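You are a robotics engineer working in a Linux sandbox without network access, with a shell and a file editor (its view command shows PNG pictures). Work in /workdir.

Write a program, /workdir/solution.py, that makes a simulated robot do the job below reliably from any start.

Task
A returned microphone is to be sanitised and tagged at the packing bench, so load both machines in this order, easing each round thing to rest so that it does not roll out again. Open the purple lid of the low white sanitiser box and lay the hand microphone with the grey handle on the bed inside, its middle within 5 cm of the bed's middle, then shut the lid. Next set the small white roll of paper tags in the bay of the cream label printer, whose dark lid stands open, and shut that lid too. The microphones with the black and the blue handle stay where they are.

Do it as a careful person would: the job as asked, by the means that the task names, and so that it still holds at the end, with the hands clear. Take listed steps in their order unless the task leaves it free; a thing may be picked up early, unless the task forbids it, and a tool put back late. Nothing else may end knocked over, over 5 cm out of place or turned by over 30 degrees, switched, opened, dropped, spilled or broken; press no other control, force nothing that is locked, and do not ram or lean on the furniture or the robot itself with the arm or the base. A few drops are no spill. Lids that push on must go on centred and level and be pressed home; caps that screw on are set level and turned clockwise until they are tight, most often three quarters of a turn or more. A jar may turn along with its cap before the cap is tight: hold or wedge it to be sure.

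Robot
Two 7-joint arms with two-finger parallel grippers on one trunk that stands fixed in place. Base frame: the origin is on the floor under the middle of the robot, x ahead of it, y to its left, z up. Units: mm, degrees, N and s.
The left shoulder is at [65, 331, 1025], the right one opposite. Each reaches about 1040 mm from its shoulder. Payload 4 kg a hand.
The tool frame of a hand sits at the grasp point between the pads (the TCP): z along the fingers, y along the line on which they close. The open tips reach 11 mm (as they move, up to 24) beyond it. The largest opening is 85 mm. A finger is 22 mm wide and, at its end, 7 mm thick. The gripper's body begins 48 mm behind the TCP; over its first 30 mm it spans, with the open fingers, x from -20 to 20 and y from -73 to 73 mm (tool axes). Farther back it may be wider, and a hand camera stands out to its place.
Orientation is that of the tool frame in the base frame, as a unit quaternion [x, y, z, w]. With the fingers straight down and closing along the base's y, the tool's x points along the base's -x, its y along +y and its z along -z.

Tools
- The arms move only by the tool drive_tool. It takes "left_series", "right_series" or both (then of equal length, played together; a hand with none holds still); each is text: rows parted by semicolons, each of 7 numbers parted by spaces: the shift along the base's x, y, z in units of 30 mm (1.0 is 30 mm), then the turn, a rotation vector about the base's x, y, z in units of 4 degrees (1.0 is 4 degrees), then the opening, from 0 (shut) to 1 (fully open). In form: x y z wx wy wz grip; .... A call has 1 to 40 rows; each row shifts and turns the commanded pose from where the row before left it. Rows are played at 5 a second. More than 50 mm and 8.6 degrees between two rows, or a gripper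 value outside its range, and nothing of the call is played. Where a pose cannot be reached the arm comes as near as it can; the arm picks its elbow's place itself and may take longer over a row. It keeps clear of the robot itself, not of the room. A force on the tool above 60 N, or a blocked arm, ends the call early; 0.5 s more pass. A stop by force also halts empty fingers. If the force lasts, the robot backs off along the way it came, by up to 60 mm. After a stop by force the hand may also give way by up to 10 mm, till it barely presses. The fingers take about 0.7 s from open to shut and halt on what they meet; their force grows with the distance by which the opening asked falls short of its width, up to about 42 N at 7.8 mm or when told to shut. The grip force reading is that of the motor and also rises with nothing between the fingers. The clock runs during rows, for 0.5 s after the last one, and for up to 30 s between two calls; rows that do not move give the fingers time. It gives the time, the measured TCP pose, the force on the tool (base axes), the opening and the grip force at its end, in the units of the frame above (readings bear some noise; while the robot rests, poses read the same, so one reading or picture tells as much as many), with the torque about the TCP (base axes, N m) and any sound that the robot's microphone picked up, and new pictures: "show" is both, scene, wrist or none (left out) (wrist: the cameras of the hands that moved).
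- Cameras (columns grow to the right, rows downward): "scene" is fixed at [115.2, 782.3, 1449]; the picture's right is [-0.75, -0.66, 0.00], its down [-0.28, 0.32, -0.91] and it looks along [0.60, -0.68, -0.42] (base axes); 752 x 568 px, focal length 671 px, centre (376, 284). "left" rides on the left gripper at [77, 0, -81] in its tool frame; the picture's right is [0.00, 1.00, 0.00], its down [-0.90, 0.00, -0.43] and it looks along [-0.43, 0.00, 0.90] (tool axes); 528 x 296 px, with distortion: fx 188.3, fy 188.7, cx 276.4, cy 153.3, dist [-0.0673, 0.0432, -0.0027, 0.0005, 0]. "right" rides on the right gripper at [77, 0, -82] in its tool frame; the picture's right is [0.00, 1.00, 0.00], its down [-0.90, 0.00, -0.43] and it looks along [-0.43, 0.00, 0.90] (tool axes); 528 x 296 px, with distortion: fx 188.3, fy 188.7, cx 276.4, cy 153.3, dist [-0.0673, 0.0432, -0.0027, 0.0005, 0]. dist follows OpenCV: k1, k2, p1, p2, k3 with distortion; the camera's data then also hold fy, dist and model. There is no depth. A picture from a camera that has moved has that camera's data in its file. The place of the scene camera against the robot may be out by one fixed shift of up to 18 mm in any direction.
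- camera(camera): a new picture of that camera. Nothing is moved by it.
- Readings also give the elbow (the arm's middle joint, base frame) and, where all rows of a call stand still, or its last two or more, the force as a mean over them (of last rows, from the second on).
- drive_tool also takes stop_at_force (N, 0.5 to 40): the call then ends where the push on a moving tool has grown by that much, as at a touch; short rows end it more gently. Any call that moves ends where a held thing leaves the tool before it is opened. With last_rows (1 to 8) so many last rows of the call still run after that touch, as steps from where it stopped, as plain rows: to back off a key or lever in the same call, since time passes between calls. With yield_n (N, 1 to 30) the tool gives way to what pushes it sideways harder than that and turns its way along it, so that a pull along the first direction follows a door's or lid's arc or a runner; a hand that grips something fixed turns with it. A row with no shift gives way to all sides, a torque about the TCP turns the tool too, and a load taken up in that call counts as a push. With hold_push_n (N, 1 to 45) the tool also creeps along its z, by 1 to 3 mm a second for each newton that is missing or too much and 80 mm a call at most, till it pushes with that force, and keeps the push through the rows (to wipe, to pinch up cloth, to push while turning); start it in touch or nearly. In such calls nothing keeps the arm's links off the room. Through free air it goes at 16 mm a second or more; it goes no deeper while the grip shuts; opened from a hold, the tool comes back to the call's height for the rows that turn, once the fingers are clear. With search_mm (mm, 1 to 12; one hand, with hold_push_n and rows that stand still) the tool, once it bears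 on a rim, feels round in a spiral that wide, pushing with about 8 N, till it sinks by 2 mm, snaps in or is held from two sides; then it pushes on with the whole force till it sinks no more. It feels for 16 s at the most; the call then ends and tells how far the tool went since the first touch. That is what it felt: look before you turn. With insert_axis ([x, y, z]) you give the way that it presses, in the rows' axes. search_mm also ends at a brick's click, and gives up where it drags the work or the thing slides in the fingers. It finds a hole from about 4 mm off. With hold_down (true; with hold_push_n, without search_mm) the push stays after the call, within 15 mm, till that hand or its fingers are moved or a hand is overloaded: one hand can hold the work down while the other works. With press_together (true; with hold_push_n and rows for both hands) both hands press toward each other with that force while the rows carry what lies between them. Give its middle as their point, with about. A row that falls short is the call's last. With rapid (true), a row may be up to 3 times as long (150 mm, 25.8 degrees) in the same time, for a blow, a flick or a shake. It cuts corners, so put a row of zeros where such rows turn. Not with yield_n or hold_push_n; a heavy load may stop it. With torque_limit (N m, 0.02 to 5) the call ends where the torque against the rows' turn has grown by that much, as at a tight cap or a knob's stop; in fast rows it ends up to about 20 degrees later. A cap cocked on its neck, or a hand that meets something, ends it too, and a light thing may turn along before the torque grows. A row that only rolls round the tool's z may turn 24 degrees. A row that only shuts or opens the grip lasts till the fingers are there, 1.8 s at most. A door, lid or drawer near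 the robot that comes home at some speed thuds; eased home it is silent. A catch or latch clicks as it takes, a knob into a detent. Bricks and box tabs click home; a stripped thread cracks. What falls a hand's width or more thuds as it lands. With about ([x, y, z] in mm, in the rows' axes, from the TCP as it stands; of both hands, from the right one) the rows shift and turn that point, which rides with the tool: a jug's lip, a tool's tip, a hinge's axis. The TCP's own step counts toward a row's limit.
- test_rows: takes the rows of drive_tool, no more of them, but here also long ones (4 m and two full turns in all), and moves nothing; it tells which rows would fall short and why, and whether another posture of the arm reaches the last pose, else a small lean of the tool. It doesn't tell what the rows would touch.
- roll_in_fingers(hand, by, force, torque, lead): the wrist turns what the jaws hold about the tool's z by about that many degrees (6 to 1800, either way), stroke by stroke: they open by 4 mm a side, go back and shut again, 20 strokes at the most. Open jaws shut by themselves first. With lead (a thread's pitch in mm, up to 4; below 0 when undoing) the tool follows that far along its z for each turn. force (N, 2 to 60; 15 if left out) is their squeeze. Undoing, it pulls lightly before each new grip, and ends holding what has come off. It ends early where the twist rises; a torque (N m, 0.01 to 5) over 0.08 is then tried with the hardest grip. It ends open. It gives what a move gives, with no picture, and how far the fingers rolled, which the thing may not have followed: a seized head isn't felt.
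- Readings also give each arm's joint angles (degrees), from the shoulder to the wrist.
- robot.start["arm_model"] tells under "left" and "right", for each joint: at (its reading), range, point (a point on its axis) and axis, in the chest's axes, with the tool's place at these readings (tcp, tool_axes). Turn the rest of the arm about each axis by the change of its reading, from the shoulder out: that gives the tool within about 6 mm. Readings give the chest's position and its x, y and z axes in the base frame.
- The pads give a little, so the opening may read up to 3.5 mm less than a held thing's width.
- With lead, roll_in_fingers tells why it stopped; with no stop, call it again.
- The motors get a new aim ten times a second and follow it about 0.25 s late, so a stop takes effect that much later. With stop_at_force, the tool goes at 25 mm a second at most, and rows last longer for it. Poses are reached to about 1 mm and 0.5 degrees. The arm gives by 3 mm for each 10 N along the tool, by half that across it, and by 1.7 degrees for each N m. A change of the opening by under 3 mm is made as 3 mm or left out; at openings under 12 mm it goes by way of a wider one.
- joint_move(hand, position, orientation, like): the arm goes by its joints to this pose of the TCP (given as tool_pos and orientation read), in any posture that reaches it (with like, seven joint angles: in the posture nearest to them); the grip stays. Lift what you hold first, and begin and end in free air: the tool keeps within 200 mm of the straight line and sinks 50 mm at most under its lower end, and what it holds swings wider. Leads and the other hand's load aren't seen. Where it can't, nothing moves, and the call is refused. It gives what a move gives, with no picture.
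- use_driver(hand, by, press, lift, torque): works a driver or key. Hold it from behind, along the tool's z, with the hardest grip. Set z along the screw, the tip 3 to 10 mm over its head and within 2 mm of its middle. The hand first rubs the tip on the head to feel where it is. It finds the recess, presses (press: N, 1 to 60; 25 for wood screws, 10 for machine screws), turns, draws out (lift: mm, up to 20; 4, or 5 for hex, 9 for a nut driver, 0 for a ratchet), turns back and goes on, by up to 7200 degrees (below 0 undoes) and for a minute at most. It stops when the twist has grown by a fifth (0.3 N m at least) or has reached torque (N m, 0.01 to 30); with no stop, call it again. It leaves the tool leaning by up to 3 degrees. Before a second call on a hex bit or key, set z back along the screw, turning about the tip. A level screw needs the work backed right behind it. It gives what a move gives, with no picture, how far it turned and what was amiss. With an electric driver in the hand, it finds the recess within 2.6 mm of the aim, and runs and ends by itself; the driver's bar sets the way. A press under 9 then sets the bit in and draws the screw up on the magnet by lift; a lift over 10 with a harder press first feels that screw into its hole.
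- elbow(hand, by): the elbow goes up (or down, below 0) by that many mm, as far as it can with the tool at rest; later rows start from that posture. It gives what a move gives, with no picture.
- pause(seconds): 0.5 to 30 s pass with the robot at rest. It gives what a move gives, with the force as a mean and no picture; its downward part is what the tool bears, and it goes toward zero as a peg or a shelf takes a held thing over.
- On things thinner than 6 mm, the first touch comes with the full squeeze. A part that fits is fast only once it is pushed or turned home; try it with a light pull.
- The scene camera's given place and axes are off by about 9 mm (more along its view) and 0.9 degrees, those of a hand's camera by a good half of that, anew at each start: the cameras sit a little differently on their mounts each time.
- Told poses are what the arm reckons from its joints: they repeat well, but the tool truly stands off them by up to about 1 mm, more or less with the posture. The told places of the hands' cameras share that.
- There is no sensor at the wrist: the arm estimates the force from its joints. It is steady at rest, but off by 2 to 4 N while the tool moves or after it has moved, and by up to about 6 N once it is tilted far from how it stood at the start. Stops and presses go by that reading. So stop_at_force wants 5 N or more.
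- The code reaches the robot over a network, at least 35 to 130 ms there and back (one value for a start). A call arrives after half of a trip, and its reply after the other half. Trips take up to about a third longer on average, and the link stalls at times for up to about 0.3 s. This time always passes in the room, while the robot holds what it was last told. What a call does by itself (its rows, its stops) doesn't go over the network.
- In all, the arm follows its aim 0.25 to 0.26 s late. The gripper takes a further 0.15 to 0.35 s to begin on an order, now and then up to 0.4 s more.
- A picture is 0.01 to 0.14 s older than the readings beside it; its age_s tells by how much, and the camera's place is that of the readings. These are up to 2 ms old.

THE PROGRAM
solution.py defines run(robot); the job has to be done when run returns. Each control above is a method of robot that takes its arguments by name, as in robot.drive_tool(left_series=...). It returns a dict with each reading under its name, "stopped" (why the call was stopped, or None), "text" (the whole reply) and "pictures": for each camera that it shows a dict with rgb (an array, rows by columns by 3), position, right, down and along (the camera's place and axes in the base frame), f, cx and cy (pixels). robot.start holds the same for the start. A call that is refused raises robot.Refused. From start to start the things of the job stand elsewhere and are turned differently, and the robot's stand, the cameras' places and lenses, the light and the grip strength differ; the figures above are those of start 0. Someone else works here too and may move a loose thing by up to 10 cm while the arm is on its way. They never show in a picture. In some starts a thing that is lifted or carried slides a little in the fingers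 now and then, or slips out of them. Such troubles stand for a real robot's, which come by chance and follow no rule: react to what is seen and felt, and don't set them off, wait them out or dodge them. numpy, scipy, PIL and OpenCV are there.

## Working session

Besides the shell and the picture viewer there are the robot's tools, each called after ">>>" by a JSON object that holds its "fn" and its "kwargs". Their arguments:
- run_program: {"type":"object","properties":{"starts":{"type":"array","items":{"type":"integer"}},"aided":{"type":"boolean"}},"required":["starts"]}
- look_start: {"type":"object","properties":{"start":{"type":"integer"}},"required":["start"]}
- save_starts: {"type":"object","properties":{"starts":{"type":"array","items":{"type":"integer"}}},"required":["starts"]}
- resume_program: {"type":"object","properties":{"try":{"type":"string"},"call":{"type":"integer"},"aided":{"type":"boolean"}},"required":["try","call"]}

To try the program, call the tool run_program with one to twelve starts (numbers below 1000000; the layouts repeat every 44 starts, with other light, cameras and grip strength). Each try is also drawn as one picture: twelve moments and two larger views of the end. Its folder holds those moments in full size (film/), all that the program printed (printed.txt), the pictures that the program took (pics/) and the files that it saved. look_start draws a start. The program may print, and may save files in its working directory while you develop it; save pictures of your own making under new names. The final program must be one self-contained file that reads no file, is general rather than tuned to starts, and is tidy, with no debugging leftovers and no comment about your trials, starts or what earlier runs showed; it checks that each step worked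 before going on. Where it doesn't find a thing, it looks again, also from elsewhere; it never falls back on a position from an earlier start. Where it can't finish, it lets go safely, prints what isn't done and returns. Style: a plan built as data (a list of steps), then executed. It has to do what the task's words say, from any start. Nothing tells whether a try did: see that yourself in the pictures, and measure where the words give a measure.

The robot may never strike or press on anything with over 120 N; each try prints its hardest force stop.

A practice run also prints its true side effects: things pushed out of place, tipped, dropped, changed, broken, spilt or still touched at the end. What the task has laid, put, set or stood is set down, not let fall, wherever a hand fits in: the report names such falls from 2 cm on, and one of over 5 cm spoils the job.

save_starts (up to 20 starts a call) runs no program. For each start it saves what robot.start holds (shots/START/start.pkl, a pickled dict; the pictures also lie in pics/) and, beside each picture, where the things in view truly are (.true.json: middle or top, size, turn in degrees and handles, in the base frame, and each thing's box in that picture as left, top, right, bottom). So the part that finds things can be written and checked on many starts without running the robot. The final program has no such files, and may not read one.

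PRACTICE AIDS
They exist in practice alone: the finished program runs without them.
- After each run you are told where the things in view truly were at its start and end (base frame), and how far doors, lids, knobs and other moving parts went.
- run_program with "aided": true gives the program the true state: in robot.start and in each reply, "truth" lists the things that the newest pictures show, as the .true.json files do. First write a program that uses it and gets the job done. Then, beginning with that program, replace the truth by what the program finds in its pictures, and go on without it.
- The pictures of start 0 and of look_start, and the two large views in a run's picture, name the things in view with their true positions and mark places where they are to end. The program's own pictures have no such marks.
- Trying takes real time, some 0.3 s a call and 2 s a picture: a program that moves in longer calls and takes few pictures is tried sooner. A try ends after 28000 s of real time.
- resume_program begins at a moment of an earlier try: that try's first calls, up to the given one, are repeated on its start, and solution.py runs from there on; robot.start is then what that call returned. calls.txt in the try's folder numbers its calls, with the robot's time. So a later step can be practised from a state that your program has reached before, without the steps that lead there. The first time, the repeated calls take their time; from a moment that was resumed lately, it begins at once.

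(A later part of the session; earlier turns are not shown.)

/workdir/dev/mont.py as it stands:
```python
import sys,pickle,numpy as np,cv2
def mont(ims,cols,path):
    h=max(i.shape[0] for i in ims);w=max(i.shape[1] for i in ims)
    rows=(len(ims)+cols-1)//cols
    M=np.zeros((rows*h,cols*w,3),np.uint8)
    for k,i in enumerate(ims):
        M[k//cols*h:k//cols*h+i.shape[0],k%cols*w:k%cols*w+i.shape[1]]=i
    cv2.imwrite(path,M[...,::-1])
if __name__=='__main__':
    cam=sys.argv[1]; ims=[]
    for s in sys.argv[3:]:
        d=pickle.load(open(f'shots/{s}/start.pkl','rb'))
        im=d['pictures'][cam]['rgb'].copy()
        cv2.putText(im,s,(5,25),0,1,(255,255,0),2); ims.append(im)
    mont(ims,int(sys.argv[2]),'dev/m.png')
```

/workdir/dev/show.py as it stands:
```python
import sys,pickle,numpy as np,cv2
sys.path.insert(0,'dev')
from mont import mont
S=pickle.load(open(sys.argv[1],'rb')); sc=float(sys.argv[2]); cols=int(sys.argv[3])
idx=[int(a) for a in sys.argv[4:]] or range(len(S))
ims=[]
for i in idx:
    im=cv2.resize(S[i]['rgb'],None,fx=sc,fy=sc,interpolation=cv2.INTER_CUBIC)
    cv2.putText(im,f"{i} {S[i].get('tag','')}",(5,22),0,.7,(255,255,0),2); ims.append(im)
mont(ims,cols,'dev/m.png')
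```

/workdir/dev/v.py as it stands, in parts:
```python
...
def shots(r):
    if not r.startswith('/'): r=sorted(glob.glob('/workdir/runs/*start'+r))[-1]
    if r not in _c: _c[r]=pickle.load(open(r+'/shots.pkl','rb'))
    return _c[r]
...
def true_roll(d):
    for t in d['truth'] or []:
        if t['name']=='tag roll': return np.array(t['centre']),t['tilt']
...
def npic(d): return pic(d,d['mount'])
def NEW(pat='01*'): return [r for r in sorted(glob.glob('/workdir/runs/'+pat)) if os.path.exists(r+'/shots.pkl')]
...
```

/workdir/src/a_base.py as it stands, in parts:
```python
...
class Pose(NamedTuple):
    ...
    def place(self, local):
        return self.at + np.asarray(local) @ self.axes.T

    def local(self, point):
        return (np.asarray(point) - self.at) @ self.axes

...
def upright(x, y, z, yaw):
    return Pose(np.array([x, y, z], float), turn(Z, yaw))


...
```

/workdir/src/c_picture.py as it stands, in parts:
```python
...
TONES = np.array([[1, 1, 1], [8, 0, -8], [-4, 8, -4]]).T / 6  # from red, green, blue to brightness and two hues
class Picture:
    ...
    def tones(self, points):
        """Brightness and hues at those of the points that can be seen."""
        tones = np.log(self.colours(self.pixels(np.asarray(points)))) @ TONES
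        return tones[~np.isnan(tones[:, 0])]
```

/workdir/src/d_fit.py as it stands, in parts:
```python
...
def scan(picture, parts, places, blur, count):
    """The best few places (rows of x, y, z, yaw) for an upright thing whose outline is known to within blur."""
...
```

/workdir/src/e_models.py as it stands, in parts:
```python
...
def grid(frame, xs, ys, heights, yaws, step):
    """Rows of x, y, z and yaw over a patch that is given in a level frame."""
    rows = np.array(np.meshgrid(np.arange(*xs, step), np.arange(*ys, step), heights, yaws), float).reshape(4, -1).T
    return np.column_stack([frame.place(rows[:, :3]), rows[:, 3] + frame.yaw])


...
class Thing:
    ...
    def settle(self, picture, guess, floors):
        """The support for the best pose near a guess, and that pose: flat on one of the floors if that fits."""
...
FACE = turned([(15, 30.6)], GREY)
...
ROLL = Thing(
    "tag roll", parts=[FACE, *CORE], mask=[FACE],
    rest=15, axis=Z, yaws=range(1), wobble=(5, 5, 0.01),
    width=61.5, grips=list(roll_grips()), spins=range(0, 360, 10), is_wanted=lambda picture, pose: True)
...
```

>>> {"fn": "run_program", "kwargs": {"starts": [122,123,124,125,126,127,128,129], "aided": true}}

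```text
start 122: the program ran to its end; ended at 364 s after 178 calls; force stops 0; side effects: none; picture: runs/015_start122/film.png
truly, at the start (base frame, mm): microphone sanitiser lid middle [911.0, -331.0, 966.0], turned to -0.0 degrees (shut 0.0, open 100.0); hand microphone middle [639.0, -213.0, 902.0], turned 128.0 degrees; tag roll middle [270.0, -472.0, 895.0], turned -29.0 degrees; label printer roll bay top [545.0, -728.0, 942.0], turned -135.0 degrees; label printer lid middle [606.0, -789.0, 992.0], turned to 100.0 degrees (shut 0.0, open 100.0); battery pack middle [495.0, -212.0, 890.0], turned -135.0 degrees; battery pack middle [417.0, -290.0, 890.0], turned -125.0 degrees; hand microphone middle [651.0, -41.0, 902.0], turned -125.0 degrees; field recorder record key middle [510.0, -375.0, 917.0], slid to -0.0 (shut 0.0, open 3.0); field recorder  switch middle [551.0, -324.0, 919.0], turned to -7.0 degrees (shut -7.0, open 7.0); uncrimped badge middle [170.0, -551.0, 883.0], turned -135.0 degrees; hand microphone middle [708.0, -84.0, 902.0], turned -130.0 degrees; label printer power switch middle [499.0, -604.0, 944.0], turned to -7.0 degrees (shut -7.0, open 7.0); label printer print key middle [439.0, -650.0, 942.0], slid to -0.0 (shut 0.0, open 3.0); field recorder battery lid middle [604.0, -430.0, 936.0], turned to -0.0 degrees (shut 0.0, open 100.0); field recorder middle [586.0, -414.0, 904.0], turned -131.0 degrees
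truly, at the end (base frame, mm): microphone sanitiser lid middle [911.0, -331.0, 966.0], turned to -0.0 degrees (shut 0.0, open 100.0); microphone sanitiser bed top [912.0, -332.0, 920.0], turned -135.0 degrees; label printer roll bay top [545.0, -728.0, 942.0], turned -135.0 degrees; label printer lid middle [543.0, -726.0, 971.0], turned to -0.0 degrees (shut 0.0, open 100.0); battery pack middle [417.0, -290.0, 890.0], turned -125.0 degrees; field recorder  switch middle [551.0, -324.0, 919.0], turned to -7.0 degrees (shut -7.0, open 7.0); battery pack middle [495.0, -212.0, 890.0], turned -135.0 degrees; field recorder record key middle [510.0, -375.0, 917.0], slid to -0.0 (shut 0.0, open 3.0); field recorder battery lid middle [604.0, -430.0, 936.0], turned to -0.0 degrees (shut 0.0, open 100.0); field recorder middle [586.0, -414.0, 904.0], turned -131.0 degrees; hand microphone middle [651.0, -41.0, 902.0], turned -125.0 degrees; hand microphone middle [708.0, -84.0, 902.0], turned -130.0 degrees; label printer power switch middle [499.0, -604.0, 944.0], turned to -7.0 degrees (shut -7.0, open 7.0)
truly, parts that move: microphone sanitiser lid turns from 0 (shut) to 100 (open) degrees: -0 at the start, -0 to 97.2 on the way, -0 at the end; label printer lid turns from 0 (shut) to 100 (open) degrees: 100 at the start, -0 to 100 on the way, -0 at the end; field recorder record key slides from 0 (shut) to 3 (open) mm: -0 at the start, -0 to -0 on the way, -0 at the end; field recorder  switch turns from -7 (shut) to 7 (open) degrees: -7 at the start, -7 to -7 on the way, -7 at the end; label printer power switch turns from -7 (shut) to 7 (open) degrees: -7 at the start, -7 to -7 on the way, -7 at the end; label printer print key slides from 0 (shut) to 3 (open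) mm: -0 at the start, -0 to -0 on the way, -0 at the end; field recorder battery lid turns from 0 (shut) to 100 (open) degrees: -0 at the start, -0 to -0 on the way, -0 at the end; microphone sanitiser start key slides from 0 (shut) to 3 (open) mm: -0 at the start, -0 to 1.2 on the way, -0 at the end
Could not lay the grey microphone on the bed: INJECTED at -146 -19 107.
Could not set the tag roll in the bay: INJECTED at -140 -1 125.
Both machines are loaded and shut.

start 123: the program ran to its end; ended at 351 s after 175 calls; force stops 0; side effects: none; picture: runs/015_start123/film.png
truly, at the start (base frame, mm): microphone sanitiser lid middle [879.0, 410.0, 966.0], turned to -0.0 degrees (shut 0.0, open 100.0); hand microphone middle [568.0, 282.0, 902.0], turned 3.0 degrees; tag roll middle [546.0, -157.0, 895.0], turned -68.0 degrees; label printer roll bay top [900.0, -130.0, 942.0], turned -90.0 degrees; label printer lid middle [986.0, -130.0, 992.0], turned to 100.0 degrees (shut 0.0, open 100.0); battery pack middle [500.0, 200.0, 890.0], turned -90.0 degrees; battery pack middle [500.0, 90.0, 890.0], turned -80.0 degrees; uncrimped badge middle [510.0, -270.0, 883.0], turned -90.0 degrees; hand microphone middle [490.0, 431.0, 902.0], turned -80.0 degrees; uncrimped badge middle [510.0, -340.0, 883.0], turned -90.0 degrees; field recorder  switch middle [619.0, 160.0, 919.0], turned to -7.0 degrees (shut -7.0, open 7.0); field recorder record key middle [626.0, 95.0, 917.0], slid to -0.0 (shut 0.0, open 3.0)
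truly, at the end (base frame, mm): microphone sanitiser lid middle [879.0, 410.0, 966.0], turned to -0.0 degrees (shut 0.0, open 100.0); tag roll middle [900.0, -129.0, 957.0], turned -77.0 degrees; label printer roll bay top [900.0, -130.0, 942.0], turned -90.0 degrees; label printer lid middle [897.0, -130.0, 971.0], turned to -0.0 degrees (shut 0.0, open 100.0); battery pack middle [500.0, 200.0, 890.0], turned -90.0 degrees; uncrimped badge middle [510.0, -270.0, 883.0], turned -90.0 degrees; uncrimped badge middle [510.0, -340.0, 883.0], turned -90.0 degrees; hand microphone middle [490.0, 431.0, 902.0], turned -80.0 degrees; field recorder  switch middle [619.0, 160.0, 919.0], turned to -7.0 degrees (shut -7.0, open 7.0); battery pack middle [500.0, 90.0, 890.0], turned -80.0 degrees; uncrimped badge middle [510.0, -410.0, 883.0], turned -90.0 degrees; badge press lever middle [758.0, -370.0, 1120.0], turned to -42.0 degrees (shut -42.0, open 0.0); hand microphone middle [560.0, 441.0, 902.0], turned -85.0 degrees; field recorder record key middle [626.0, 95.0, 917.0], slid to -0.0 (shut 0.0, open 3.0); field recorder battery lid middle [731.0, 123.0, 936.0], turned to -0.0 degrees (shut 0.0, open 100.0); field recorder middle [707.0, 121.0, 904.0], turned -86.0 degrees
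truly, parts that move: microphone sanitiser lid turns from 0 (shut) to 100 (open) degrees: -0 at the start, -0 to 97.4 on the way, -0 at the end; label printer lid turns from 0 (shut) to 100 (open) degrees: 100 at the start, -0 to 100 on the way, -0 at the end; field recorder  switch turns from -7 (shut) to 7 (open) degrees: -7 at the start, -7 to -7 on the way, -7 at the end; field recorder record key slides from 0 (shut) to 3 (open) mm: -0 at the start, -0 to -0 on the way, -0 at the end; field recorder battery lid turns from 0 (shut) to 100 (open) degrees: -0 at the start, -0 to -0 on the way, -0 at the end; badge press lever turns from -42 (shut) to 0 (open) degrees: -42 at the start, -42 to -42 on the way, -42 at the end; microphone sanitiser start key slides from 0 (shut) to 3 (open) mm: -0 at the start, -0 to -0 on the way, -0 at the end; microphone sanitiser power switch turns from -7 (shut) to 7 (open) degrees: -7 at the start, -7 to -7 on the way, -7 at the end
Could not lay the grey microphone on the bed: the grey microphone is no longer where it was seen.
Could not lay the grey microphone on the bed: INJECTED at -109 -16 104.
Could not set the tag roll in the bay: INJECTED at -169 -4 125.
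Both machines are loaded and shut.

start 124: the program ran to its end; ended at 696 s after 346 calls; force stops 0; side effects: tag roll tipped; tag roll was dropped, not set down; tag roll was let fall 8 cm into its place; picture: runs/015_start124/film.png
truly, at the start (base frame, mm): microphone sanitiser lid middle [911.0, -331.0, 966.0], turned to -0.0 degrees (shut 0.0, open 100.0); hand microphone middle [749.0, -150.0, 902.0], turned -133.0 degrees; tag roll middle [381.0, -433.0, 895.0], turned 74.0 degrees; label printer roll bay top [544.0, -728.0, 942.0], turned -135.0 degrees; label printer lid middle [605.0, -789.0, 992.0], turned to 100.0 degrees (shut 0.0, open 100.0); hand microphone middle [651.0, -42.0, 902.0], turned -125.0 degrees; battery pack middle [495.0, -212.0, 890.0], turned -135.0 degrees; battery pack middle [417.0, -290.0, 890.0], turned -125.0 degrees; hand microphone middle [708.0, -84.0, 902.0], turned -130.0 degrees; field recorder record key middle [510.0, -375.0, 917.0], slid to -0.0 (shut 0.0, open 3.0); field recorder  switch middle [551.0, -324.0, 919.0], turned to -7.0 degrees (shut -7.0, open 7.0); field recorder battery lid middle [604.0, -430.0, 936.0], turned to -0.0 degrees (shut 0.0, open 100.0); field recorder middle [585.0, -414.0, 904.0], turned -131.0 degrees; label printer power switch middle [498.0, -605.0, 944.0], turned to -7.0 degrees (shut -7.0, open 7.0); uncrimped badge middle [170.0, -552.0, 883.0], turned -135.0 degrees; label printer print key middle [438.0, -651.0, 942.0], slid to -0.0 (shut 0.0, open 3.0)
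truly, at the end (base frame, mm): microphone sanitiser lid middle [911.0, -332.0, 966.0], turned to -0.0 degrees (shut 0.0, open 100.0); microphone sanitiser bed top [912.0, -332.0, 920.0], turned -135.0 degrees; tag roll middle [357.0, -509.0, 895.0], turned -19.0 degrees; label printer roll bay top [544.0, -728.0, 942.0], turned -135.0 degrees; label printer lid middle [605.0, -789.0, 992.0], turned to 100.0 degrees (shut 0.0, open 100.0); battery pack middle [417.0, -290.0, 890.0], turned -125.0 degrees; field recorder  switch middle [551.0, -324.0, 919.0], turned to -7.0 degrees (shut -7.0, open 7.0); battery pack middle [495.0, -212.0, 890.0], turned -135.0 degrees; field recorder record key middle [510.0, -375.0, 917.0], slid to -0.0 (shut 0.0, open 3.0); field recorder battery lid middle [604.0, -430.0, 936.0], turned to -0.0 degrees (shut 0.0, open 100.0); field recorder middle [585.0, -414.0, 904.0], turned -131.0 degrees; hand microphone middle [651.0, -42.0, 902.0], turned -125.0 degrees; hand microphone middle [708.0, -84.0, 902.0], turned -130.0 degrees; label printer power switch middle [498.0, -605.0, 944.0], turned to -7.0 degrees (shut -7.0, open 7.0)
truly, parts that move: microphone sanitiser lid turns from 0 (shut) to 100 (open) degrees: -0 at the start, -0 to 96.1 on the way, -0 at the end; label printer lid turns from 0 (shut) to 100 (open) degrees: 100 at the start, 100 to 100 on the way, 100 at the end; field recorder record key slides from 0 (shut) to 3 (open) mm: -0 at the start, -0 to -0 on the way, -0 at the end; field recorder  switch turns from -7 (shut) to 7 (open) degrees: -7 at the start, -7 to -7 on the way, -7 at the end; field recorder battery lid turns from 0 (shut) to 100 (open) degrees: -0 at the start, -0 to -0 on the way, -0 at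 the end; label printer power switch turns from -7 (shut) to 7 (open) degrees: -7 at the start, -7 to -7 on the way, -7 at the end; label printer print key slides from 0 (shut) to 3 (open) mm: -0 at the start, -0 to -0 on the way, -0 at the end; microphone sanitiser start key slides from 0 (shut) to 3 (open) mm: -0 at the start, -0 to -0 on the way, -0 at the end
Could not lay the grey microphone on the bed: INJECTED at -213 -4 107.
Could not set the tag roll in the bay: INJECTED at -216 34 125.
Could not set the tag roll in the bay: the tag roll is nowhere in view.
Could not set the tag roll in the bay: the tag roll is nowhere in view.
Could not set the tag roll in the bay: the tag roll is nowhere in view.
Could not set the tag roll in the bay: the tag roll is nowhere in view.
Could not set the tag roll in the bay: the tag roll is nowhere in view.
Could not set the tag roll in the bay: the tag roll is nowhere in view.
Could not set the tag roll in the bay: the tag roll is nowhere in view.
Could not set the tag roll in the bay: the tag roll is nowhere in view.
Not done: set the tag roll in the bay; shut the printer's lid; draw the hand clear of the printer.

start 125: the program ran to its end; ended at 411 s after 205 calls; force stops 0; side effects: none; picture: runs/015_start125/film.png
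truly, at the start (base frame, mm): microphone sanitiser lid middle [879.0, 460.0, 966.0], turned to -0.0 degrees (shut 0.0, open 100.0); hand microphone middle [667.0, 432.0, 902.0], turned 92.0 degrees; tag roll middle [527.0, -110.0, 895.0], turned -117.0 degrees; label printer roll bay top [900.0, -80.0, 942.0], turned -90.0 degrees; label printer lid middle [986.0, -80.0, 992.0], turned to 100.0 degrees (shut 0.0, open 100.0); battery pack middle [500.0, 250.0, 890.0], turned -90.0 degrees; hand microphone middle [490.0, 481.0, 902.0], turned -80.0 degrees; battery pack middle [500.0, 140.0, 890.0], turned -80.0 degrees; field recorder  switch middle [619.0, 210.0, 919.0], turned to -7.0 degrees (shut -7.0, open 7.0); uncrimped badge middle [510.0, -220.0, 883.0], turned -90.0 degrees; hand microphone middle [560.0, 491.0, 902.0], turned -85.0 degrees; field recorder record key middle [626.0, 145.0, 917.0], slid to -0.0 (shut 0.0, open 3.0); uncrimped badge middle [510.0, -290.0, 883.0], turned -90.0 degrees
truly, at the end (base frame, mm): microphone sanitiser lid middle [879.0, 460.0, 966.0], turned to -0.0 degrees (shut 0.0, open 100.0); tag roll middle [899.0, -78.0, 957.0], turned -94.0 degrees; label printer roll bay top [900.0, -80.0, 942.0], turned -90.0 degrees; label printer lid middle [897.0, -80.0, 971.0], turned to -0.0 degrees (shut 0.0, open 100.0); battery pack middle [500.0, 250.0, 890.0], turned -90.0 degrees; uncrimped badge middle [510.0, -220.0, 883.0], turned -90.0 degrees; uncrimped badge middle [510.0, -290.0, 883.0], turned -90.0 degrees; battery pack middle [500.0, 140.0, 890.0], turned -80.0 degrees; field recorder  switch middle [619.0, 210.0, 919.0], turned to -7.0 degrees (shut -7.0, open 7.0); uncrimped badge middle [510.0, -360.0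, 883.0], turned -90.0 degrees; badge press lever middle [758.0, -322.0, 1120.0], turned to -42.0 degrees (shut -42.0, open 0.0); field recorder record key middle [626.0, 145.0, 917.0], slid to -0.0 (shut 0.0, open 3.0); hand microphone middle [490.0, 481.0, 902.0], turned -80.0 degrees; hand microphone middle [560.0, 491.0, 902.0], turned -85.0 degrees; field recorder middle [707.0, 171.0, 904.0], turned -86.0 degrees; field recorder battery lid middle [731.0, 173.0, 936.0], turned to -0.0 degrees (shut 0.0, open 100.0)
truly, parts that move: microphone sanitiser lid turns from 0 (shut) to 100 (open) degrees: -0 at the start, -0 to 97.4 on the way, -0 at the end; label printer lid turns from 0 (shut) to 100 (open) degrees: 100 at the start, -0 to 100 on the way, -0 at the end; field recorder  switch turns from -7 (shut) to 7 (open) degrees: -7 at the start, -7 to -7 on the way, -7 at the end; field recorder record key slides from 0 (shut) to 3 (open) mm: -0 at the start, -0 to -0 on the way, -0 at the end; field recorder battery lid turns from 0 (shut) to 100 (open) degrees: -0 at the start, -0 to -0 on the way, -0 at the end; badge press lever turns from -42 (shut) to 0 (open) degrees: -42 at the start, -42 to -42 on the way, -42 at the end; microphone sanitiser start key slides from 0 (shut) to 3 (open) mm: -0 at the start, -0 to -0 on the way, -0 at the end; microphone sanitiser power switch turns from -7 (shut) to 7 (open) degrees: -7 at the start, -7 to -7 on the way, -7 at the end
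Could not lay the grey microphone on the bed: INJECTED at -182 -14 108.
Could not set the tag roll in the bay: INJECTED at -168 -6 125.
Could not set the tag roll in the bay: the right arm stopped in row 3 (right hand): the arm was blocked; the commanded pose is now the measured one.
Both machines are loaded and shut.

start 126: the program ran to its end; ended at 413 s after 187 calls; force stops 0; side effects: none; picture: runs/015_start126/film.png
truly, at the start (base frame, mm): microphone sanitiser lid middle [879.0, 460.0, 966.0], turned to -0.0 degrees (shut 0.0, open 100.0); hand microphone middle [643.0, 368.0, 902.0], turned 96.0 degrees; tag roll middle [583.0, 17.0, 895.0], turned -44.0 degrees; label printer roll bay top [900.0, -80.0, 942.0], turned -90.0 degrees; label printer lid middle [986.0, -80.0, 992.0], turned to 100.0 degrees (shut 0.0, open 100.0); uncrimped badge middle [510.0, -220.0, 883.0], turned -90.0 degrees; battery pack middle [500.0, 140.0, 890.0], turned -80.0 degrees; field recorder record key middle [626.0, 145.0, 917.0], slid to -0.0 (shut 0.0, open 3.0); uncrimped badge middle [510.0, -290.0, 883.0], turned -90.0 degrees; label printer print key middle [770.0, -100.0, 942.0], slid to -0.0 (shut 0.0, open 3.0); label printer power switch middle [780.0, -25.0, 944.0], turned to -7.0 degrees (shut -7.0, open 7.0); field recorder  switch middle [619.0, 210.0, 919.0], turned to -7.0 degrees (shut -7.0, open 7.0); badge press lever middle [758.0, -320.0, 1120.0], turned to -42.0 degrees (shut -42.0, open 0.0); hand microphone middle [490.0, 481.0, 902.0], turned -80.0 degrees; battery pack middle [500.0, 250.0, 890.0], turned -90.0 degrees; uncrimped badge middle [510.0, -360.0, 883.0], turned -90.0 degrees
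truly, at the end (base frame, mm): microphone sanitiser lid middle [879.0, 460.0, 966.0], turned to -0.0 degrees (shut 0.0, open 100.0); tag roll middle [899.0, -79.0, 957.0], turned -50.0 degrees; label printer roll bay top [900.0, -80.0, 942.0], turned -90.0 degrees; label printer lid middle [897.0, -80.0, 971.0], turned to -0.0 degrees (shut 0.0, open 100.0); battery pack middle [500.0, 250.0, 890.0], turned -90.0 degrees; uncrimped badge middle [510.0, -220.0, 883.0], turned -90.0 degrees; uncrimped badge middle [510.0, -290.0, 883.0], turned -90.0 degrees; battery pack middle [500.0, 140.0, 890.0], turned -80.0 degrees; field recorder  switch middle [619.0, 210.0, 919.0], turned to -7.0 degrees (shut -7.0, open 7.0); uncrimped badge middle [510.0, -360.0, 883.0], turned -90.0 degrees; badge press lever middle [758.0, -320.0, 1120.0], turned to -42.0 degrees (shut -42.0, open 0.0); field recorder record key middle [626.0, 145.0, 917.0], slid to -0.0 (shut 0.0, open 3.0); hand microphone middle [490.0, 481.0, 902.0], turned -80.0 degrees; hand microphone middle [560.0, 491.0, 902.0], turned -85.0 degrees; field recorder middle [707.0, 171.0, 904.0], turned -86.0 degrees; field recorder battery lid middle [731.0, 173.0, 936.0], turned to -0.0 degrees (shut 0.0, open 100.0)
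truly, parts that move: microphone sanitiser lid turns from 0 (shut) to 100 (open) degrees: -0 at the start, -0 to 96.6 on the way, -0 at the end; label printer lid turns from 0 (shut) to 100 (open) degrees: 100 at the start, -0 to 100 on the way, -0 at the end; field recorder record key slides from 0 (shut) to 3 (open) mm: -0 at the start, -0 to -0 on the way, -0 at the end; label printer print key slides from 0 (shut) to 3 (open) mm: -0 at the start, -0 to -0 on the way, -0 at the end; label printer power switch turns from -7 (shut) to 7 (open) degrees: -7 at the start, -7 to -7 on the way, -7 at the end; field recorder  switch turns from -7 (shut) to 7 (open) degrees: -7 at the start, -7 to -7 on the way, -7 at the end; badge press lever turns from -42 (shut) to 0 (open) degrees: -42 at the start, -42 to -42 on the way, -42 at the end; microphone sanitiser start key slides from 0 (shut) to 3 (open) mm: -0 at the start, -0 to -0 on the way, -0 at the end
Could not lay the grey microphone on the bed: INJECTED at -145 -20 108.
Could not set the tag roll in the bay: INJECTED at -86 -2 125.
Both machines are loaded and shut.

start 127: the program ran to its end; ended at 332 s after 154 calls; force stops 0; side effects: hand microphone was let fall 4 cm into its place; picture: runs/015_start127/film.png
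truly, at the start (base frame, mm): microphone sanitiser lid middle [879.0, 410.0, 966.0], turned to -0.0 degrees (shut 0.0, open 100.0); hand microphone middle [672.0, 522.0, 902.0], turned -94.0 degrees; tag roll middle [551.0, -66.0, 895.0], turned 9.0 degrees; label printer roll bay top [900.0, -130.0, 942.0], turned -90.0 degrees; label printer lid middle [986.0, -130.0, 992.0], turned to 100.0 degrees (shut 0.0, open 100.0); battery pack middle [500.0, 200.0, 890.0], turned -90.0 degrees; battery pack middle [500.0, 90.0, 890.0], turned -80.0 degrees; field recorder record key middle [626.0, 95.0, 917.0], slid to -0.0 (shut 0.0, open 3.0); uncrimped badge middle [510.0, -270.0, 883.0], turned -90.0 degrees; hand microphone middle [490.0, 431.0, 902.0], turned -80.0 degrees; field recorder  switch middle [619.0, 160.0, 919.0], turned to -7.0 degrees (shut -7.0, open 7.0)
truly, at the end (base frame, mm): microphone sanitiser lid middle [879.0, 410.0, 966.0], turned to -0.0 degrees (shut 0.0, open 100.0); tag roll middle [900.0, -129.0, 957.0], turned -3.0 degrees; label printer roll bay top [900.0, -130.0, 942.0], turned -90.0 degrees; label printer lid middle [897.0, -130.0, 971.0], turned to -0.0 degrees (shut 0.0, open 100.0); battery pack middle [500.0, 200.0, 890.0], turned -90.0 degrees; uncrimped badge middle [510.0, -270.0, 883.0], turned -90.0 degrees; uncrimped badge middle [510.0, -340.0, 883.0], turned -90.0 degrees; hand microphone middle [490.0, 431.0, 902.0], turned -80.0 degrees; field recorder  switch middle [619.0, 160.0, 919.0], turned to -7.0 degrees (shut -7.0, open 7.0); battery pack middle [500.0, 90.0, 890.0], turned -80.0 degrees; badge press lever middle [758.0, -370.0, 1120.0], turned to -42.0 degrees (shut -42.0, open 0.0); uncrimped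 badge middle [510.0, -410.0, 883.0], turned -90.0 degrees; hand microphone middle [560.0, 441.0, 902.0], turned -85.0 degrees; field recorder record key middle [626.0, 95.0, 917.0], slid to -0.0 (shut 0.0, open 3.0); field recorder middle [707.0, 121.0, 904.0], turned -86.0 degrees; field recorder battery lid middle [731.0, 123.0, 936.0], turned to -0.0 degrees (shut 0.0, open 100.0)
truly, parts that move: microphone sanitiser lid turns from 0 (shut) to 100 (open) degrees: -0 at the start, -0 to 97.1 on the way, -0 at the end; label printer lid turns from 0 (shut) to 100 (open) degrees: 100 at the start, -0 to 100 on the way, -0 at the end; field recorder record key slides from 0 (shut) to 3 (open) mm: -0 at the start, -0 to -0 on the way, -0 at the end; field recorder  switch turns from -7 (shut) to 7 (open) degrees: -7 at the start, -7 to -7 on the way, -7 at the end; field recorder battery lid turns from 0 (shut) to 100 (open) degrees: -0 at the start, -0 to -0 on the way, -0 at the end; badge press lever turns from -42 (shut) to 0 (open) degrees: -42 at the start, -42 to -42 on the way, -42 at the end; microphone sanitiser start key slides from 0 (shut) to 3 (open) mm: -0 at the start, -0 to -0 on the way, -0 at the end; microphone sanitiser power switch turns from -7 (shut) to 7 (open) degrees: -7 at the start, -7 to -7 on the way, -7 at the end
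Could not lay the grey microphone on the bed: INJECTED at -110 -15 106.
Could not set the tag roll in the bay: it slipped out of the right hand.
Both machines are loaded and shut.

start 128: the program ran to its end; ended at 434 s after 214 calls; force stops 0; side effects: none; picture: runs/015_start128/film.png
truly, at the start (base frame, mm): microphone sanitiser lid middle [879.0, 410.0, 966.0], turned to -0.0 degrees (shut 0.0, open 100.0); hand microphone middle [669.0, 349.0, 902.0], turned 98.0 degrees; tag roll middle [580.0, -54.0, 895.0], turned 105.0 degrees; label printer roll bay top [900.0, -130.0, 942.0], turned -90.0 degrees; label printer lid middle [986.0, -130.0, 992.0], turned to 100.0 degrees (shut 0.0, open 100.0); battery pack middle [500.0, 200.0, 890.0], turned -90.0 degrees; hand microphone middle [490.0, 431.0, 902.0], turned -80.0 degrees; battery pack middle [500.0, 90.0, 890.0], turned -80.0 degrees; field recorder  switch middle [619.0, 160.0, 919.0], turned to -7.0 degrees (shut -7.0, open 7.0); hand microphone middle [560.0, 441.0, 902.0], turned -85.0 degrees; uncrimped badge middle [510.0, -270.0, 883.0], turned -90.0 degrees; field recorder record key middle [626.0, 95.0, 917.0], slid to -0.0 (shut 0.0, open 3.0); uncrimped badge middle [510.0, -340.0, 883.0], turned -90.0 degrees; field recorder middle [707.0, 121.0, 904.0], turned -86.0 degrees; field recorder battery lid middle [731.0, 123.0, 936.0], turned to -0.0 degrees (shut 0.0, open 100.0)
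truly, at the end (base frame, mm): microphone sanitiser lid middle [879.0, 410.0, 966.0], turned to -0.0 degrees (shut 0.0, open 100.0); tag roll middle [900.0, -129.0, 957.0], turned 87.0 degrees; label printer roll bay top [900.0, -130.0, 942.0], turned -90.0 degrees; label printer lid middle [897.0, -130.0, 971.0], turned to -0.0 degrees (shut 0.0, open 100.0); battery pack middle [500.0, 200.0, 890.0], turned -90.0 degrees; uncrimped badge middle [510.0, -270.0, 883.0], turned -90.0 degrees; uncrimped badge middle [510.0, -340.0, 883.0], turned -90.0 degrees; hand microphone middle [490.0, 431.0, 902.0], turned -80.0 degrees; field recorder  switch middle [619.0, 160.0, 919.0], turned to -7.0 degrees (shut -7.0, open 7.0); battery pack middle [500.0, 90.0, 890.0], turned -80.0 degrees; uncrimped badge middle [510.0, -410.0, 883.0], turned -90.0 degrees; badge press lever middle [758.0, -370.0, 1120.0], turned to -42.0 degrees (shut -42.0, open 0.0); hand microphone middle [560.0, 441.0, 902.0], turned -85.0 degrees; field recorder record key middle [626.0, 95.0, 917.0], slid to -0.0 (shut 0.0, open 3.0); field recorder battery lid middle [731.0, 123.0, 936.0], turned to -0.0 degrees (shut 0.0, open 100.0); field recorder middle [707.0, 121.0, 904.0], turned -86.0 degrees
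truly, parts that move: microphone sanitiser lid turns from 0 (shut) to 100 (open) degrees: -0 at the start, -0 to 98.1 on the way, -0 at the end; label printer lid turns from 0 (shut) to 100 (open) degrees: 100 at the start, -0 to 100 on the way, -0 at the end; field recorder  switch turns from -7 (shut) to 7 (open) degrees: -7 at the start, -7 to -7 on the way, -7 at the end; field recorder record key slides from 0 (shut) to 3 (open) mm: -0 at the start, -0 to -0 on the way, -0 at the end; field recorder battery lid turns from 0 (shut) to 100 (open) degrees: -0 at the start, -0 to -0 on the way, -0 at the end; badge press lever turns from -42 (shut) to 0 (open) degrees: -42 at the start, -42 to -42 on the way, -42 at the end; microphone sanitiser start key slides from 0 (shut) to 3 (open) mm: -0 at the start, -0 to -0 on the way, -0 at the end; microphone sanitiser power switch turns from -7 (shut) to 7 (open) degrees: -7 at the start, -7 to -7 on the way, -7 at the end
Could not lay the grey microphone on the bed: INJECTED at -131 -16 107.
Could not lay the grey microphone on the bed: the grey microphone does not lie still.
Could not set the tag roll in the bay: INJECTED at -137 4 125.
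Both machines are loaded and shut.

start 129: the program ran to its end; ended at 759 s after 408 calls; force stops 0; side effects: tag roll tipped; tag roll was dropped, not set down; tag roll was let fall 9 cm into its place; picture: runs/015_start129/film.png
truly, at the start (base frame, mm): microphone sanitiser lid middle [879.0, 410.0, 966.0], turned to -0.0 degrees (shut 0.0, open 100.0); hand microphone middle [657.0, 513.0, 902.0], turned 103.0 degrees; tag roll middle [600.0, -21.0, 895.0], turned 103.0 degrees; label printer roll bay top [900.0, -130.0, 942.0], turned -90.0 degrees; label printer lid middle [986.0, -130.0, 992.0], turned to 100.0 degrees (shut 0.0, open 100.0); battery pack middle [500.0, 200.0, 890.0], turned -90.0 degrees; hand microphone middle [490.0, 431.0, 902.0], turned -80.0 degrees; battery pack middle [500.0, 90.0, 890.0], turned -80.0 degrees; hand microphone middle [560.0, 441.0, 902.0], turned -85.0 degrees; uncrimped badge middle [510.0, -270.0, 883.0], turned -90.0 degrees; field recorder  switch middle [619.0, 160.0, 919.0], turned to -7.0 degrees (shut -7.0, open 7.0); uncrimped badge middle [510.0, -340.0, 883.0], turned -90.0 degrees; field recorder record key middle [626.0, 95.0, 917.0], slid to -0.0 (shut 0.0, open 3.0); uncrimped badge middle [510.0, -410.0, 883.0], turned -90.0 degrees
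truly, at the end (base frame, mm): microphone sanitiser lid middle [879.0, 410.0, 966.0], turned to -0.0 degrees (shut 0.0, open 100.0); tag roll middle [634.0, 1.0, 895.0], turned 15.0 degrees; label printer roll bay top [900.0, -130.0, 942.0], turned -90.0 degrees; label printer lid middle [986.0, -130.0, 992.0], turned to 100.0 degrees (shut 0.0, open 100.0); battery pack middle [500.0, 200.0, 890.0], turned -90.0 degrees; uncrimped badge middle [510.0, -270.0, 883.0], turned -90.0 degrees; uncrimped badge middle [510.0, -340.0, 883.0], turned -90.0 degrees; hand microphone middle [490.0, 431.0, 902.0], turned -80.0 degrees; field recorder  switch middle [619.0, 160.0, 919.0], turned to -7.0 degrees (shut -7.0, open 7.0); battery pack middle [500.0, 90.0, 890.0], turned -80.0 degrees; uncrimped badge middle [510.0, -410.0, 883.0], turned -90.0 degrees; badge press lever middle [758.0, -370.0, 1120.0], turned to -42.0 degrees (shut -42.0, open 0.0); hand microphone middle [560.0, 441.0, 902.0], turned -85.0 degrees; field recorder record key middle [626.0, 95.0, 917.0], slid to -0.0 (shut 0.0, open 3.0); field recorder middle [707.0, 121.0, 904.0], turned -86.0 degrees; field recorder battery lid middle [731.0, 123.0, 936.0], turned to -0.0 degrees (shut 0.0, open 100.0)
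truly, parts that move: microphone sanitiser lid turns from 0 (shut) to 100 (open) degrees: -0 at the start, -0 to 97.8 on the way, -0 at the end; label printer lid turns from 0 (shut) to 100 (open) degrees: 100 at the start, 100 to 100 on the way, 100 at the end; field recorder  switch turns from -7 (shut) to 7 (open) degrees: -7 at the start, -7 to -7 on the way, -7 at the end; field recorder record key slides from 0 (shut) to 3 (open) mm: -0 at the start, -0 to -0 on the way, -0 at the end; field recorder battery lid turns from 0 (shut) to 100 (open) degrees: -0 at the start, -0 to -0 on the way, -0 at the end; badge press lever turns from -42 (shut) to 0 (open) degrees: -42 at the start, -42 to -42 on the way, -42 at the end; microphone sanitiser start key slides from 0 (shut) to 3 (open) mm: -0 at the start, -0 to -0 on the way, -0 at the end; microphone sanitiser power switch turns from -7 (shut) to 7 (open) degrees: -7 at the start, -7 to -7 on the way, -7 at the end
Could not lay the grey microphone on the bed: INJECTED at -225 65 108.
Could not lay the grey microphone on the bed: the grey microphone is no longer where it was seen.
Could not lay the grey microphone on the bed: the grey microphone is no longer where it was seen.
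Could not lay the grey microphone on the bed: the grey microphone is no longer where it was seen.
Could not lay the grey microphone on the bed: the grey microphone is no longer where it was seen.
Could not set the tag roll in the bay: it slipped out of the right hand.
Could not set the tag roll in the bay: the tag roll is nowhere in view.
Could not set the tag roll in the bay: the tag roll is nowhere in view.
Could not set the tag roll in the bay: the tag roll is nowhere in view.
Could not set the tag roll in the bay: the tag roll is nowhere in view.
Could not set the tag roll in the bay: the tag roll is nowhere in view.
Could not set the tag roll in the bay: the tag roll is nowhere in view.
Could not set the tag roll in the bay: the tag roll is nowhere in view.
Could not set the tag roll in the bay: the tag roll is nowhere in view.
Not done: set the tag roll in the bay; shut the printer's lid; draw the hand clear of the printer.
```

```bash
cd /workdir && python dev/sum.py 015 | cut -c1-700; grep -n "load\|sight\|follow\|grip\|Could" runs/015_start129/log.txt | cut -c1-250 | sed 's/ j .*el [-0-9 ]*/ /' | grep -A14 -B6 "slipped out of the right"
```

```text
122 meas9 min0.90 ang1 S:0.92e1 put:click, click, click [INJECTED at -146 -19 107.] S:none/0.98 S:0.70e1 f:0.76m3 f:0.97m6 S:0.82e1 S:0.73e2 push:thud S:none/0.52 S:1.00e1 [INJECTED at -140 -1 125.] S:none/0.38 S:1.00e2 S:0.94e1 S:0.79e1 push:thud S:none/0.31 BOTH
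123 meas9 min0.86 ang1 S:0.77e1 f:0.02m1 [the grey microphone is no longer where it was se] S:0.94e5 f:0.91m5 [INJECTED at -109 -16 104.] S:none/0.98 S:0.75e7 S:none/0.64 push:thud S:none/0.46 S:1.00e1 put:click, click [INJECTED at -169 -4 125.] S:none/0.50 S:0.99e3 S:0.94e1 S:none/0.44 push:thud S:none/0.40 BOTH
124 meas6 min0.89 ang0 S:0.96e3 [INJECTED at -213 -4 107.] S:0.94e9 f:0.93m10 S:0.91e12 S:0.71e10 S:none/0.57 S:1.00e1 [INJECTED at -216 34 125.] S:none/0.45 S:none/0.39 S:none/0.37 S:none/0.43 S:none/0.46 S:none/0.42 S:none/0.39 [the tag roll is nowhere in view.] S:none/0.43 S:none/0.35 S:none/0.34 S:none/0.41 S:none/0.49 S:none/0.55 S:none/0.40 [the tag roll is nowhere in view.] S:none/0.38 S:none/0.43 S:none/0.36 S:none/0.37 S:none/0.41 S:none/0.33 S:none/0.37 [the tag roll is nowhere in view.] S:none/0.50 S:none/0.42 S:none/0.38 S:none/0.43 S:none/0.40 S:none/0.48 S:none/0.38 [the tag roll is nowhere in view.] S:none/0.52 S:none/0.35 S:none/0.36 S:none/0.39 S:none/0.39 S:none/0.40 S:none
125 meas9 min0.89 ang1 S:0.94e1 [INJECTED at -182 -14 108.] S:none/0.93 S:0.75e4 f:0.84m4 f:0.84m2 f:0.73m3 f:0.71m0 f:0.73m3 f:1.00m6 S:0.90e1 S:0.69e3 push:thud S:none/0.47 S:1.00e2 put:click [INJECTED at -168 -6 125.] S:none/0.46 S:1.00e2 STOP:take [the right arm stopped in row 3 (right hand): the] S:none/0.40 S:1.00e2 S:0.92e2 S:none/0.42 push:thud', 'stops so far':  S:none/0.38 BOTH
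126 meas9 min1.00 ang1 S:0.93e3 [INJECTED at -145 -20 108.] S:none/0.91 S:none/0.66 S:none/0.60 S:none/0.65 S:0.68e3 f:0.97m6 S:0.94e1 S:0.72e4 push:thud S:none/0.57 S:1.00e1 [INJECTED at -86 -2 125.] S:none/0.45 S:0.87e5 f:1.00m4 S:0.94e1 S:none/0.41 S:none/0.35 BOTH
127 meas9 min0.89 ang1 S:0.89e3 [INJECTED at -110 -15 106.] S:none/0.88 S:0.72e8 S:none/0.63 S:none/0.54 S:1.00e1 put:thud [it slipped out of the right hand.] S:0.99e2 S:0.92e2 S:none/0.45 push:thud S:none/0.47 BOTH
128 meas9 min1.00 ang0 S:0.93e3 [INJECTED at -131 -16 107.] S:none/0.93 S:0.71e1 f:0.78m16 f:0.80m12 f:0.80m2 f:0.80m9 f:0.80m9 f:0.80m1 f:0.72m8 [the grey microphone does not lie still.] S:none/0.98 S:0.74e0 f:0.74m1 S:0.90e2 S:0.69e3 push:thud S:none/0.48 S:0.99e1 [INJECTED at -137 4 125.] S:none/0.36 S:1.00e2 S:0.89e2 S:none/0.34 push:thud S:none/0.40 BOTH
129 meas6 min0.92 ang1 S:0.89e3 [INJECTED at -225 65 108.] S:0.72e36 f:0.61m2 f:0.55m7 [the grey microphone is no longer where it was se] S:0.71e2 f:0.33m8 [the grey microphone is no longer where it was se] S:0.72e36 f:0.64m3 f:0.46m5 [the grey microphone is no longer where it was se] S:0.87e2 f:0.55m8 [the grey microphone is no longer where it was se] S:0.80e2 f:0.98m5 f:0.94m6 S:0.93e3 S:none/0.64 push:thud S:none/0.49 S:0.99e0 STOP:put [it slipped out of the right hand.] S:none/0.43 S:none/0.33 S:none/0.31 S:none/0.41 S:none/0.45 S:none/0.36 S:none/0.35 [the tag roll is nowhere in view.] S:none/0.44 S:none/0.27 S:none/0.36 S:none/0.44 S:none/0.45 S:none/0.38 S:none/0.24 [the tag roll is n
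193:#181 t360 rd load.take p 595.2 -25.1 908.8 F -1 -1 1 w 81.1 0 
194:#183 pic 38 right load.take.follow
195:   follow 1.00 1.00 1.00 moved 0.9 at 602.2 -21.9 895.0 yaw 1 tilt 0 ERR 2.2 -0.9 -0.0 yaw 0 true tilt 0
196:#184 t363 rd load.take.grip p 595.1 -25.1 909.3 F -2 -1 2 w 61.9 42 
197:#185 t365 rd load.put p 594.9 -25.5 1003.8 F -2 0 -2 w 61.9 42 
198:#186 t368 rd load.put p 732.0 -86.7 1003.9 F -2 -1 -1 w 49.2 0 stopped in row 8 (right hand): the held thing left the tool; the commanded  
199:Could not set the tag roll in the bay: it slipped out of the right hand.
202:#189 t371 rd withdraw.let_go.grip p 731.8 -86.6 1004.3 F -3 -0 -1 w 59.2 0 
206:#193 t381 rd load.search p 518.3 -134.0 1130.6 F -3 -2 -0 w 85.2 0 
207:#195 pic 39 right load.search
208:   sight None true [([634.0, 1.0, 895.0], 15.0, 180)] cpu 1.2 | 0.43(628 79 895) 0.31(655 93 957) 0.31(635 1 895) 0.30(616 97 957)
209:#196 t386 rd load.search p 796.2 -131.5 1067.3 F -1 -1 -0 w 85.2 0 
210:#198 pic 40 right load.search
211:   sight None true [([634.0, 1.0, 895.0], 15.0, 180)] cpu 1.1 | 0.33(802 -393 885) 0.23(897 -121 895) 0.22(899 95 895) 0.21(886 -136 957)
212:#199 t391 rd load.search p 749.1 -131.9 1065.6 F -2 -1 0 w 85.2 0 
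213:#201 pic 41 right load.search
214:   sight None true [([634.0, 1.0, 895.0], 15.0, 180)] cpu 1.1 | 0.31(808 -384 895) 0.28(900 80 957) 0.26(865 179 957) 0.25(860 51 957)
215:#202 t396 rd load.search p 783.1 -165.8 1071.0 F -2 1 -0 w 85.2 0 
216:#204 pic 42 right load.search
217:   sight None true [([634.0, 1.0, 895.0], 15.0, 180)] cpu 1.1 | 0.41(768 -70 895) 0.24(771 -90 944) 0.20(769 -189 895) 0.18(886 -137 957)
218:#205 t404 rd load.search p 762.2 -115.7 1067.1 F -2 -2 1 w 85.2 0 
```

```bash
cd /workdir && python dev/show.py runs/015_start129/shots.pkl 1.5 2 36 39 44 45
```

```text
(no output)
```

View /workdir/dev/m.png

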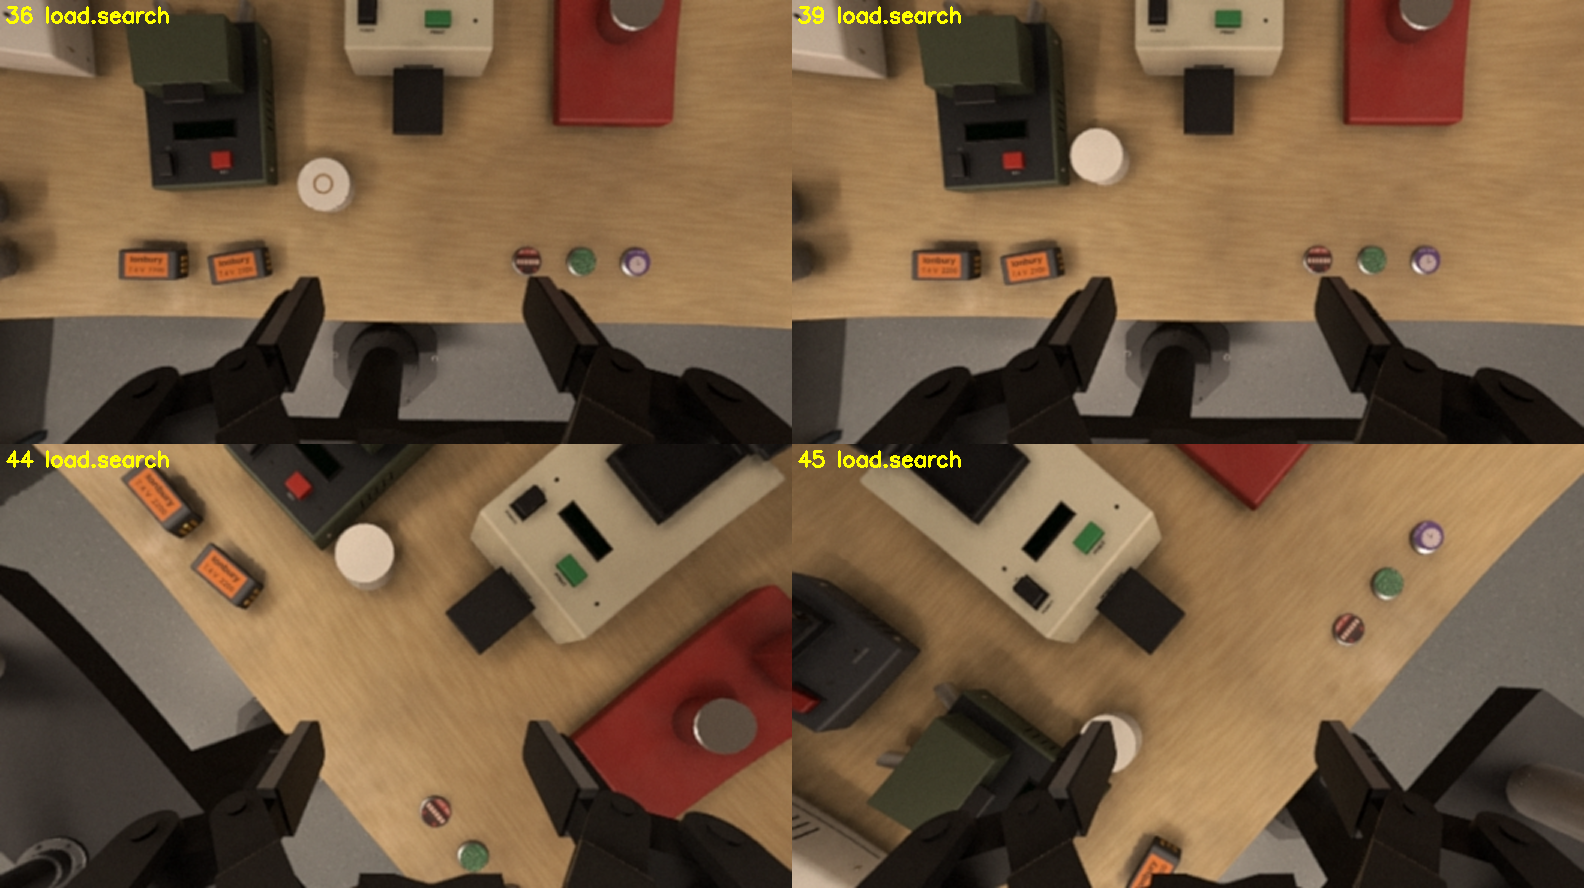

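```bash
cd /workdir/dev && cat > t24.py <<'E'
from v import *
from multiprocessing import Pool
from dataclasses import replace
R=replace(ROLL,parts=[FACE])
def one(r):
    S=shots(r); out=[]
    for i,d in enumerate(S):
        if d['machine']=='printer' and d['tag'] in('load.search','shut_lid.look') and i<47:
            p=npic(d); at,yaw,_=d['station']; P=upright(*at,yaw); tr=true_roll(d)
            places=grid(P,(-550,90),(-320,321),np.add((0,62),15),range(1),6)
            seen=[]
            for row in scan(p,R.mask,places,6,12):
                sh,q=R.settle(p,upright(*row),(0,62))
                if sh[0]>.55 and all(np.linalg.norm(q.at-o)>30 for o in seen):
                    seen.append(q.at)
                    pts=q.place([[r_*np.cos(a),r_*np.sin(a),15] for r_ in(17,24) for a in np.arange(0,6.28,.5)])
                    t=p.tones(pts); 
                    if len(t)<5: continue
                    allt=np.log(p.rgb[::4,::4].reshape(-1,3))@TONES; allt=allt[~np.isnan(allt[:,0])]
                    ok=tr is not None and np.linalg.norm(q.at-tr[0])<30
                    out.append((ok,r.split('start')[-1],i,d['tag'],sh[0],P.local(q.at),np.median(t,0),np.ptp(t[:,0]),np.median(t[:,0])-np.quantile(allt[:,0],.9)))
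    return out
with Pool(2) as p: A=sum(p.map(one,NEW('01[245]*')),[])
np.set_printoptions(precision=2)
T=[a for a in A if a[0]]; Fa=[a for a in A if not a[0]]
for tag in 'load.search','shut_lid.look':
    M=np.array([[a[4],*a[6],a[7],a[8]] for a in T if a[3]==tag]); print(tag,len(M)); print(np.quantile(M,[0,.05,.5,.95,1],axis=0))
print(len(Fa))
for a in sorted(Fa,key=lambda a:-a[8])[:14]: print(*a[1:4],'%.2f'%a[4],a[5].round(),a[6],'%.2f %.2f'%a[7:])
print()
for a in sorted(Fa,key=lambda a:-a[4])[:8]: print(*a[1:4],'%.2f'%a[4],a[5].round(),a[6],'%.2f %.2f'%a[7:])
E
python t24.py; sed -n 186,196p ../runs/015_start129/calls.txt
```

```text
load.search 82
[[ 0.81  2.41  0.16 -0.01  0.01 -0.05]
 [ 0.84  2.44  0.21 -0.01  0.01 -0.02]
 [ 1.    2.6   0.28  0.01  0.03  0.12]
 [ 1.    2.7   0.37  0.03  0.15  0.18]
 [ 1.    2.75  0.39  0.03  0.16  0.18]]
shut_lid.look 48
[[ 0.56  2.44  0.17 -0.01  0.04 -0.04]
 [ 0.62  2.46  0.21 -0.01  0.04 -0.03]
 [ 0.73  2.53  0.3   0.01  0.06  0.02]
 [ 0.87  2.6   0.35  0.03  0.29  0.05]
 [ 0.94  2.65  0.36  0.03  0.37  0.05]]
218
128 34 load.search 0.71 [-374.   67.   45.] [2.66 0.21 0.01] 0.04 0.15
129 36 load.search 0.56 [-358.   88.   69.] [2.61 0.33 0.01] 0.43 0.14
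129 44 load.search 0.59 [-324.  111.   61.] [2.65 0.32 0.02] 0.22 0.13
127 21 load.search 0.57 [-401.   54.   58.] [ 2.61  0.22 -0.01] 0.16 0.13
122 34 shut_lid.look 0.64 [ 8.  0. 16.] [2.51 0.17 0.01] 0.19 0.02
119 27 shut_lid.look 0.68 [10.  3. 17.] [2.47 0.34 0.02] 0.17 0.02
102 26 shut_lid.look 0.57 [ 7. -1. 16.] [2.53 0.26 0.01] 0.19 0.02
118 27 shut_lid.look 0.61 [13.  7. 17.] [2.55 0.23 0.02] 0.19 0.02
122 34 shut_lid.look 0.57 [-42.  -3.  35.] [2.51 0.19 0.02] 0.20 0.02
127 29 shut_lid.look 0.59 [ 9.  1. 17.] [2.47 0.22 0.  ] 0.15 0.02
120 26 shut_lid.look 0.68 [ 8. -2. 16.] [2.64 0.27 0.01] 0.25 0.01
126 37 shut_lid.look 0.68 [ 9. -4. 17.] [2.49 0.34 0.02] 0.22 0.01
117 29 shut_lid.look 0.68 [14.  2. 18.] [2.56 0.31 0.02] 0.16 0.01
123 33 shut_lid.look 0.56 [-37.  -2.  31.] [2.48 0.31 0.02] 0.19 0.01

102 25 load.search 1.00 [-151. -261.    4.] [ 2.26  0.28 -0.01] 0.08 -0.21
102 26 shut_lid.look 1.00 [-144. -261.    5.] [ 2.15  0.36 -0.01] 0.05 -0.37
102 27 shut_lid.look 1.00 [-144. -261.    4.] [ 2.12  0.36 -0.01] 0.05 -0.37
102 28 shut_lid.look 1.00 [-145. -260.    5.] [ 2.11  0.36 -0.01] 0.04 -0.37
103 25 load.search 1.00 [-152. -262.    6.] [2.3  0.23 0.02] 0.10 -0.22
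104 25 load.search 1.00 [-151. -262.    4.] [ 2.3   0.35 -0.01] 0.09 -0.23
104 26 shut_lid.look 1.00 [-143. -262.    5.] [ 2.2   0.42 -0.  ] 0.04 -0.37
104 27 shut_lid.look 1.00 [-143. -261.    5.] [ 2.21  0.41 -0.  ] 0.04 -0.36
186 367.6 s drive_tool
187 368.4 s drive_tool
188 370.1 s joint_move
189 371.1 s drive_tool
190 372.7 s drive_tool
191 376.3 s drive_tool
192 378.6 s joint_move
193 381.1 s drive_tool
194 382.2 s pause
195 382.3 s camera
196 386.4 s drive_tool
```

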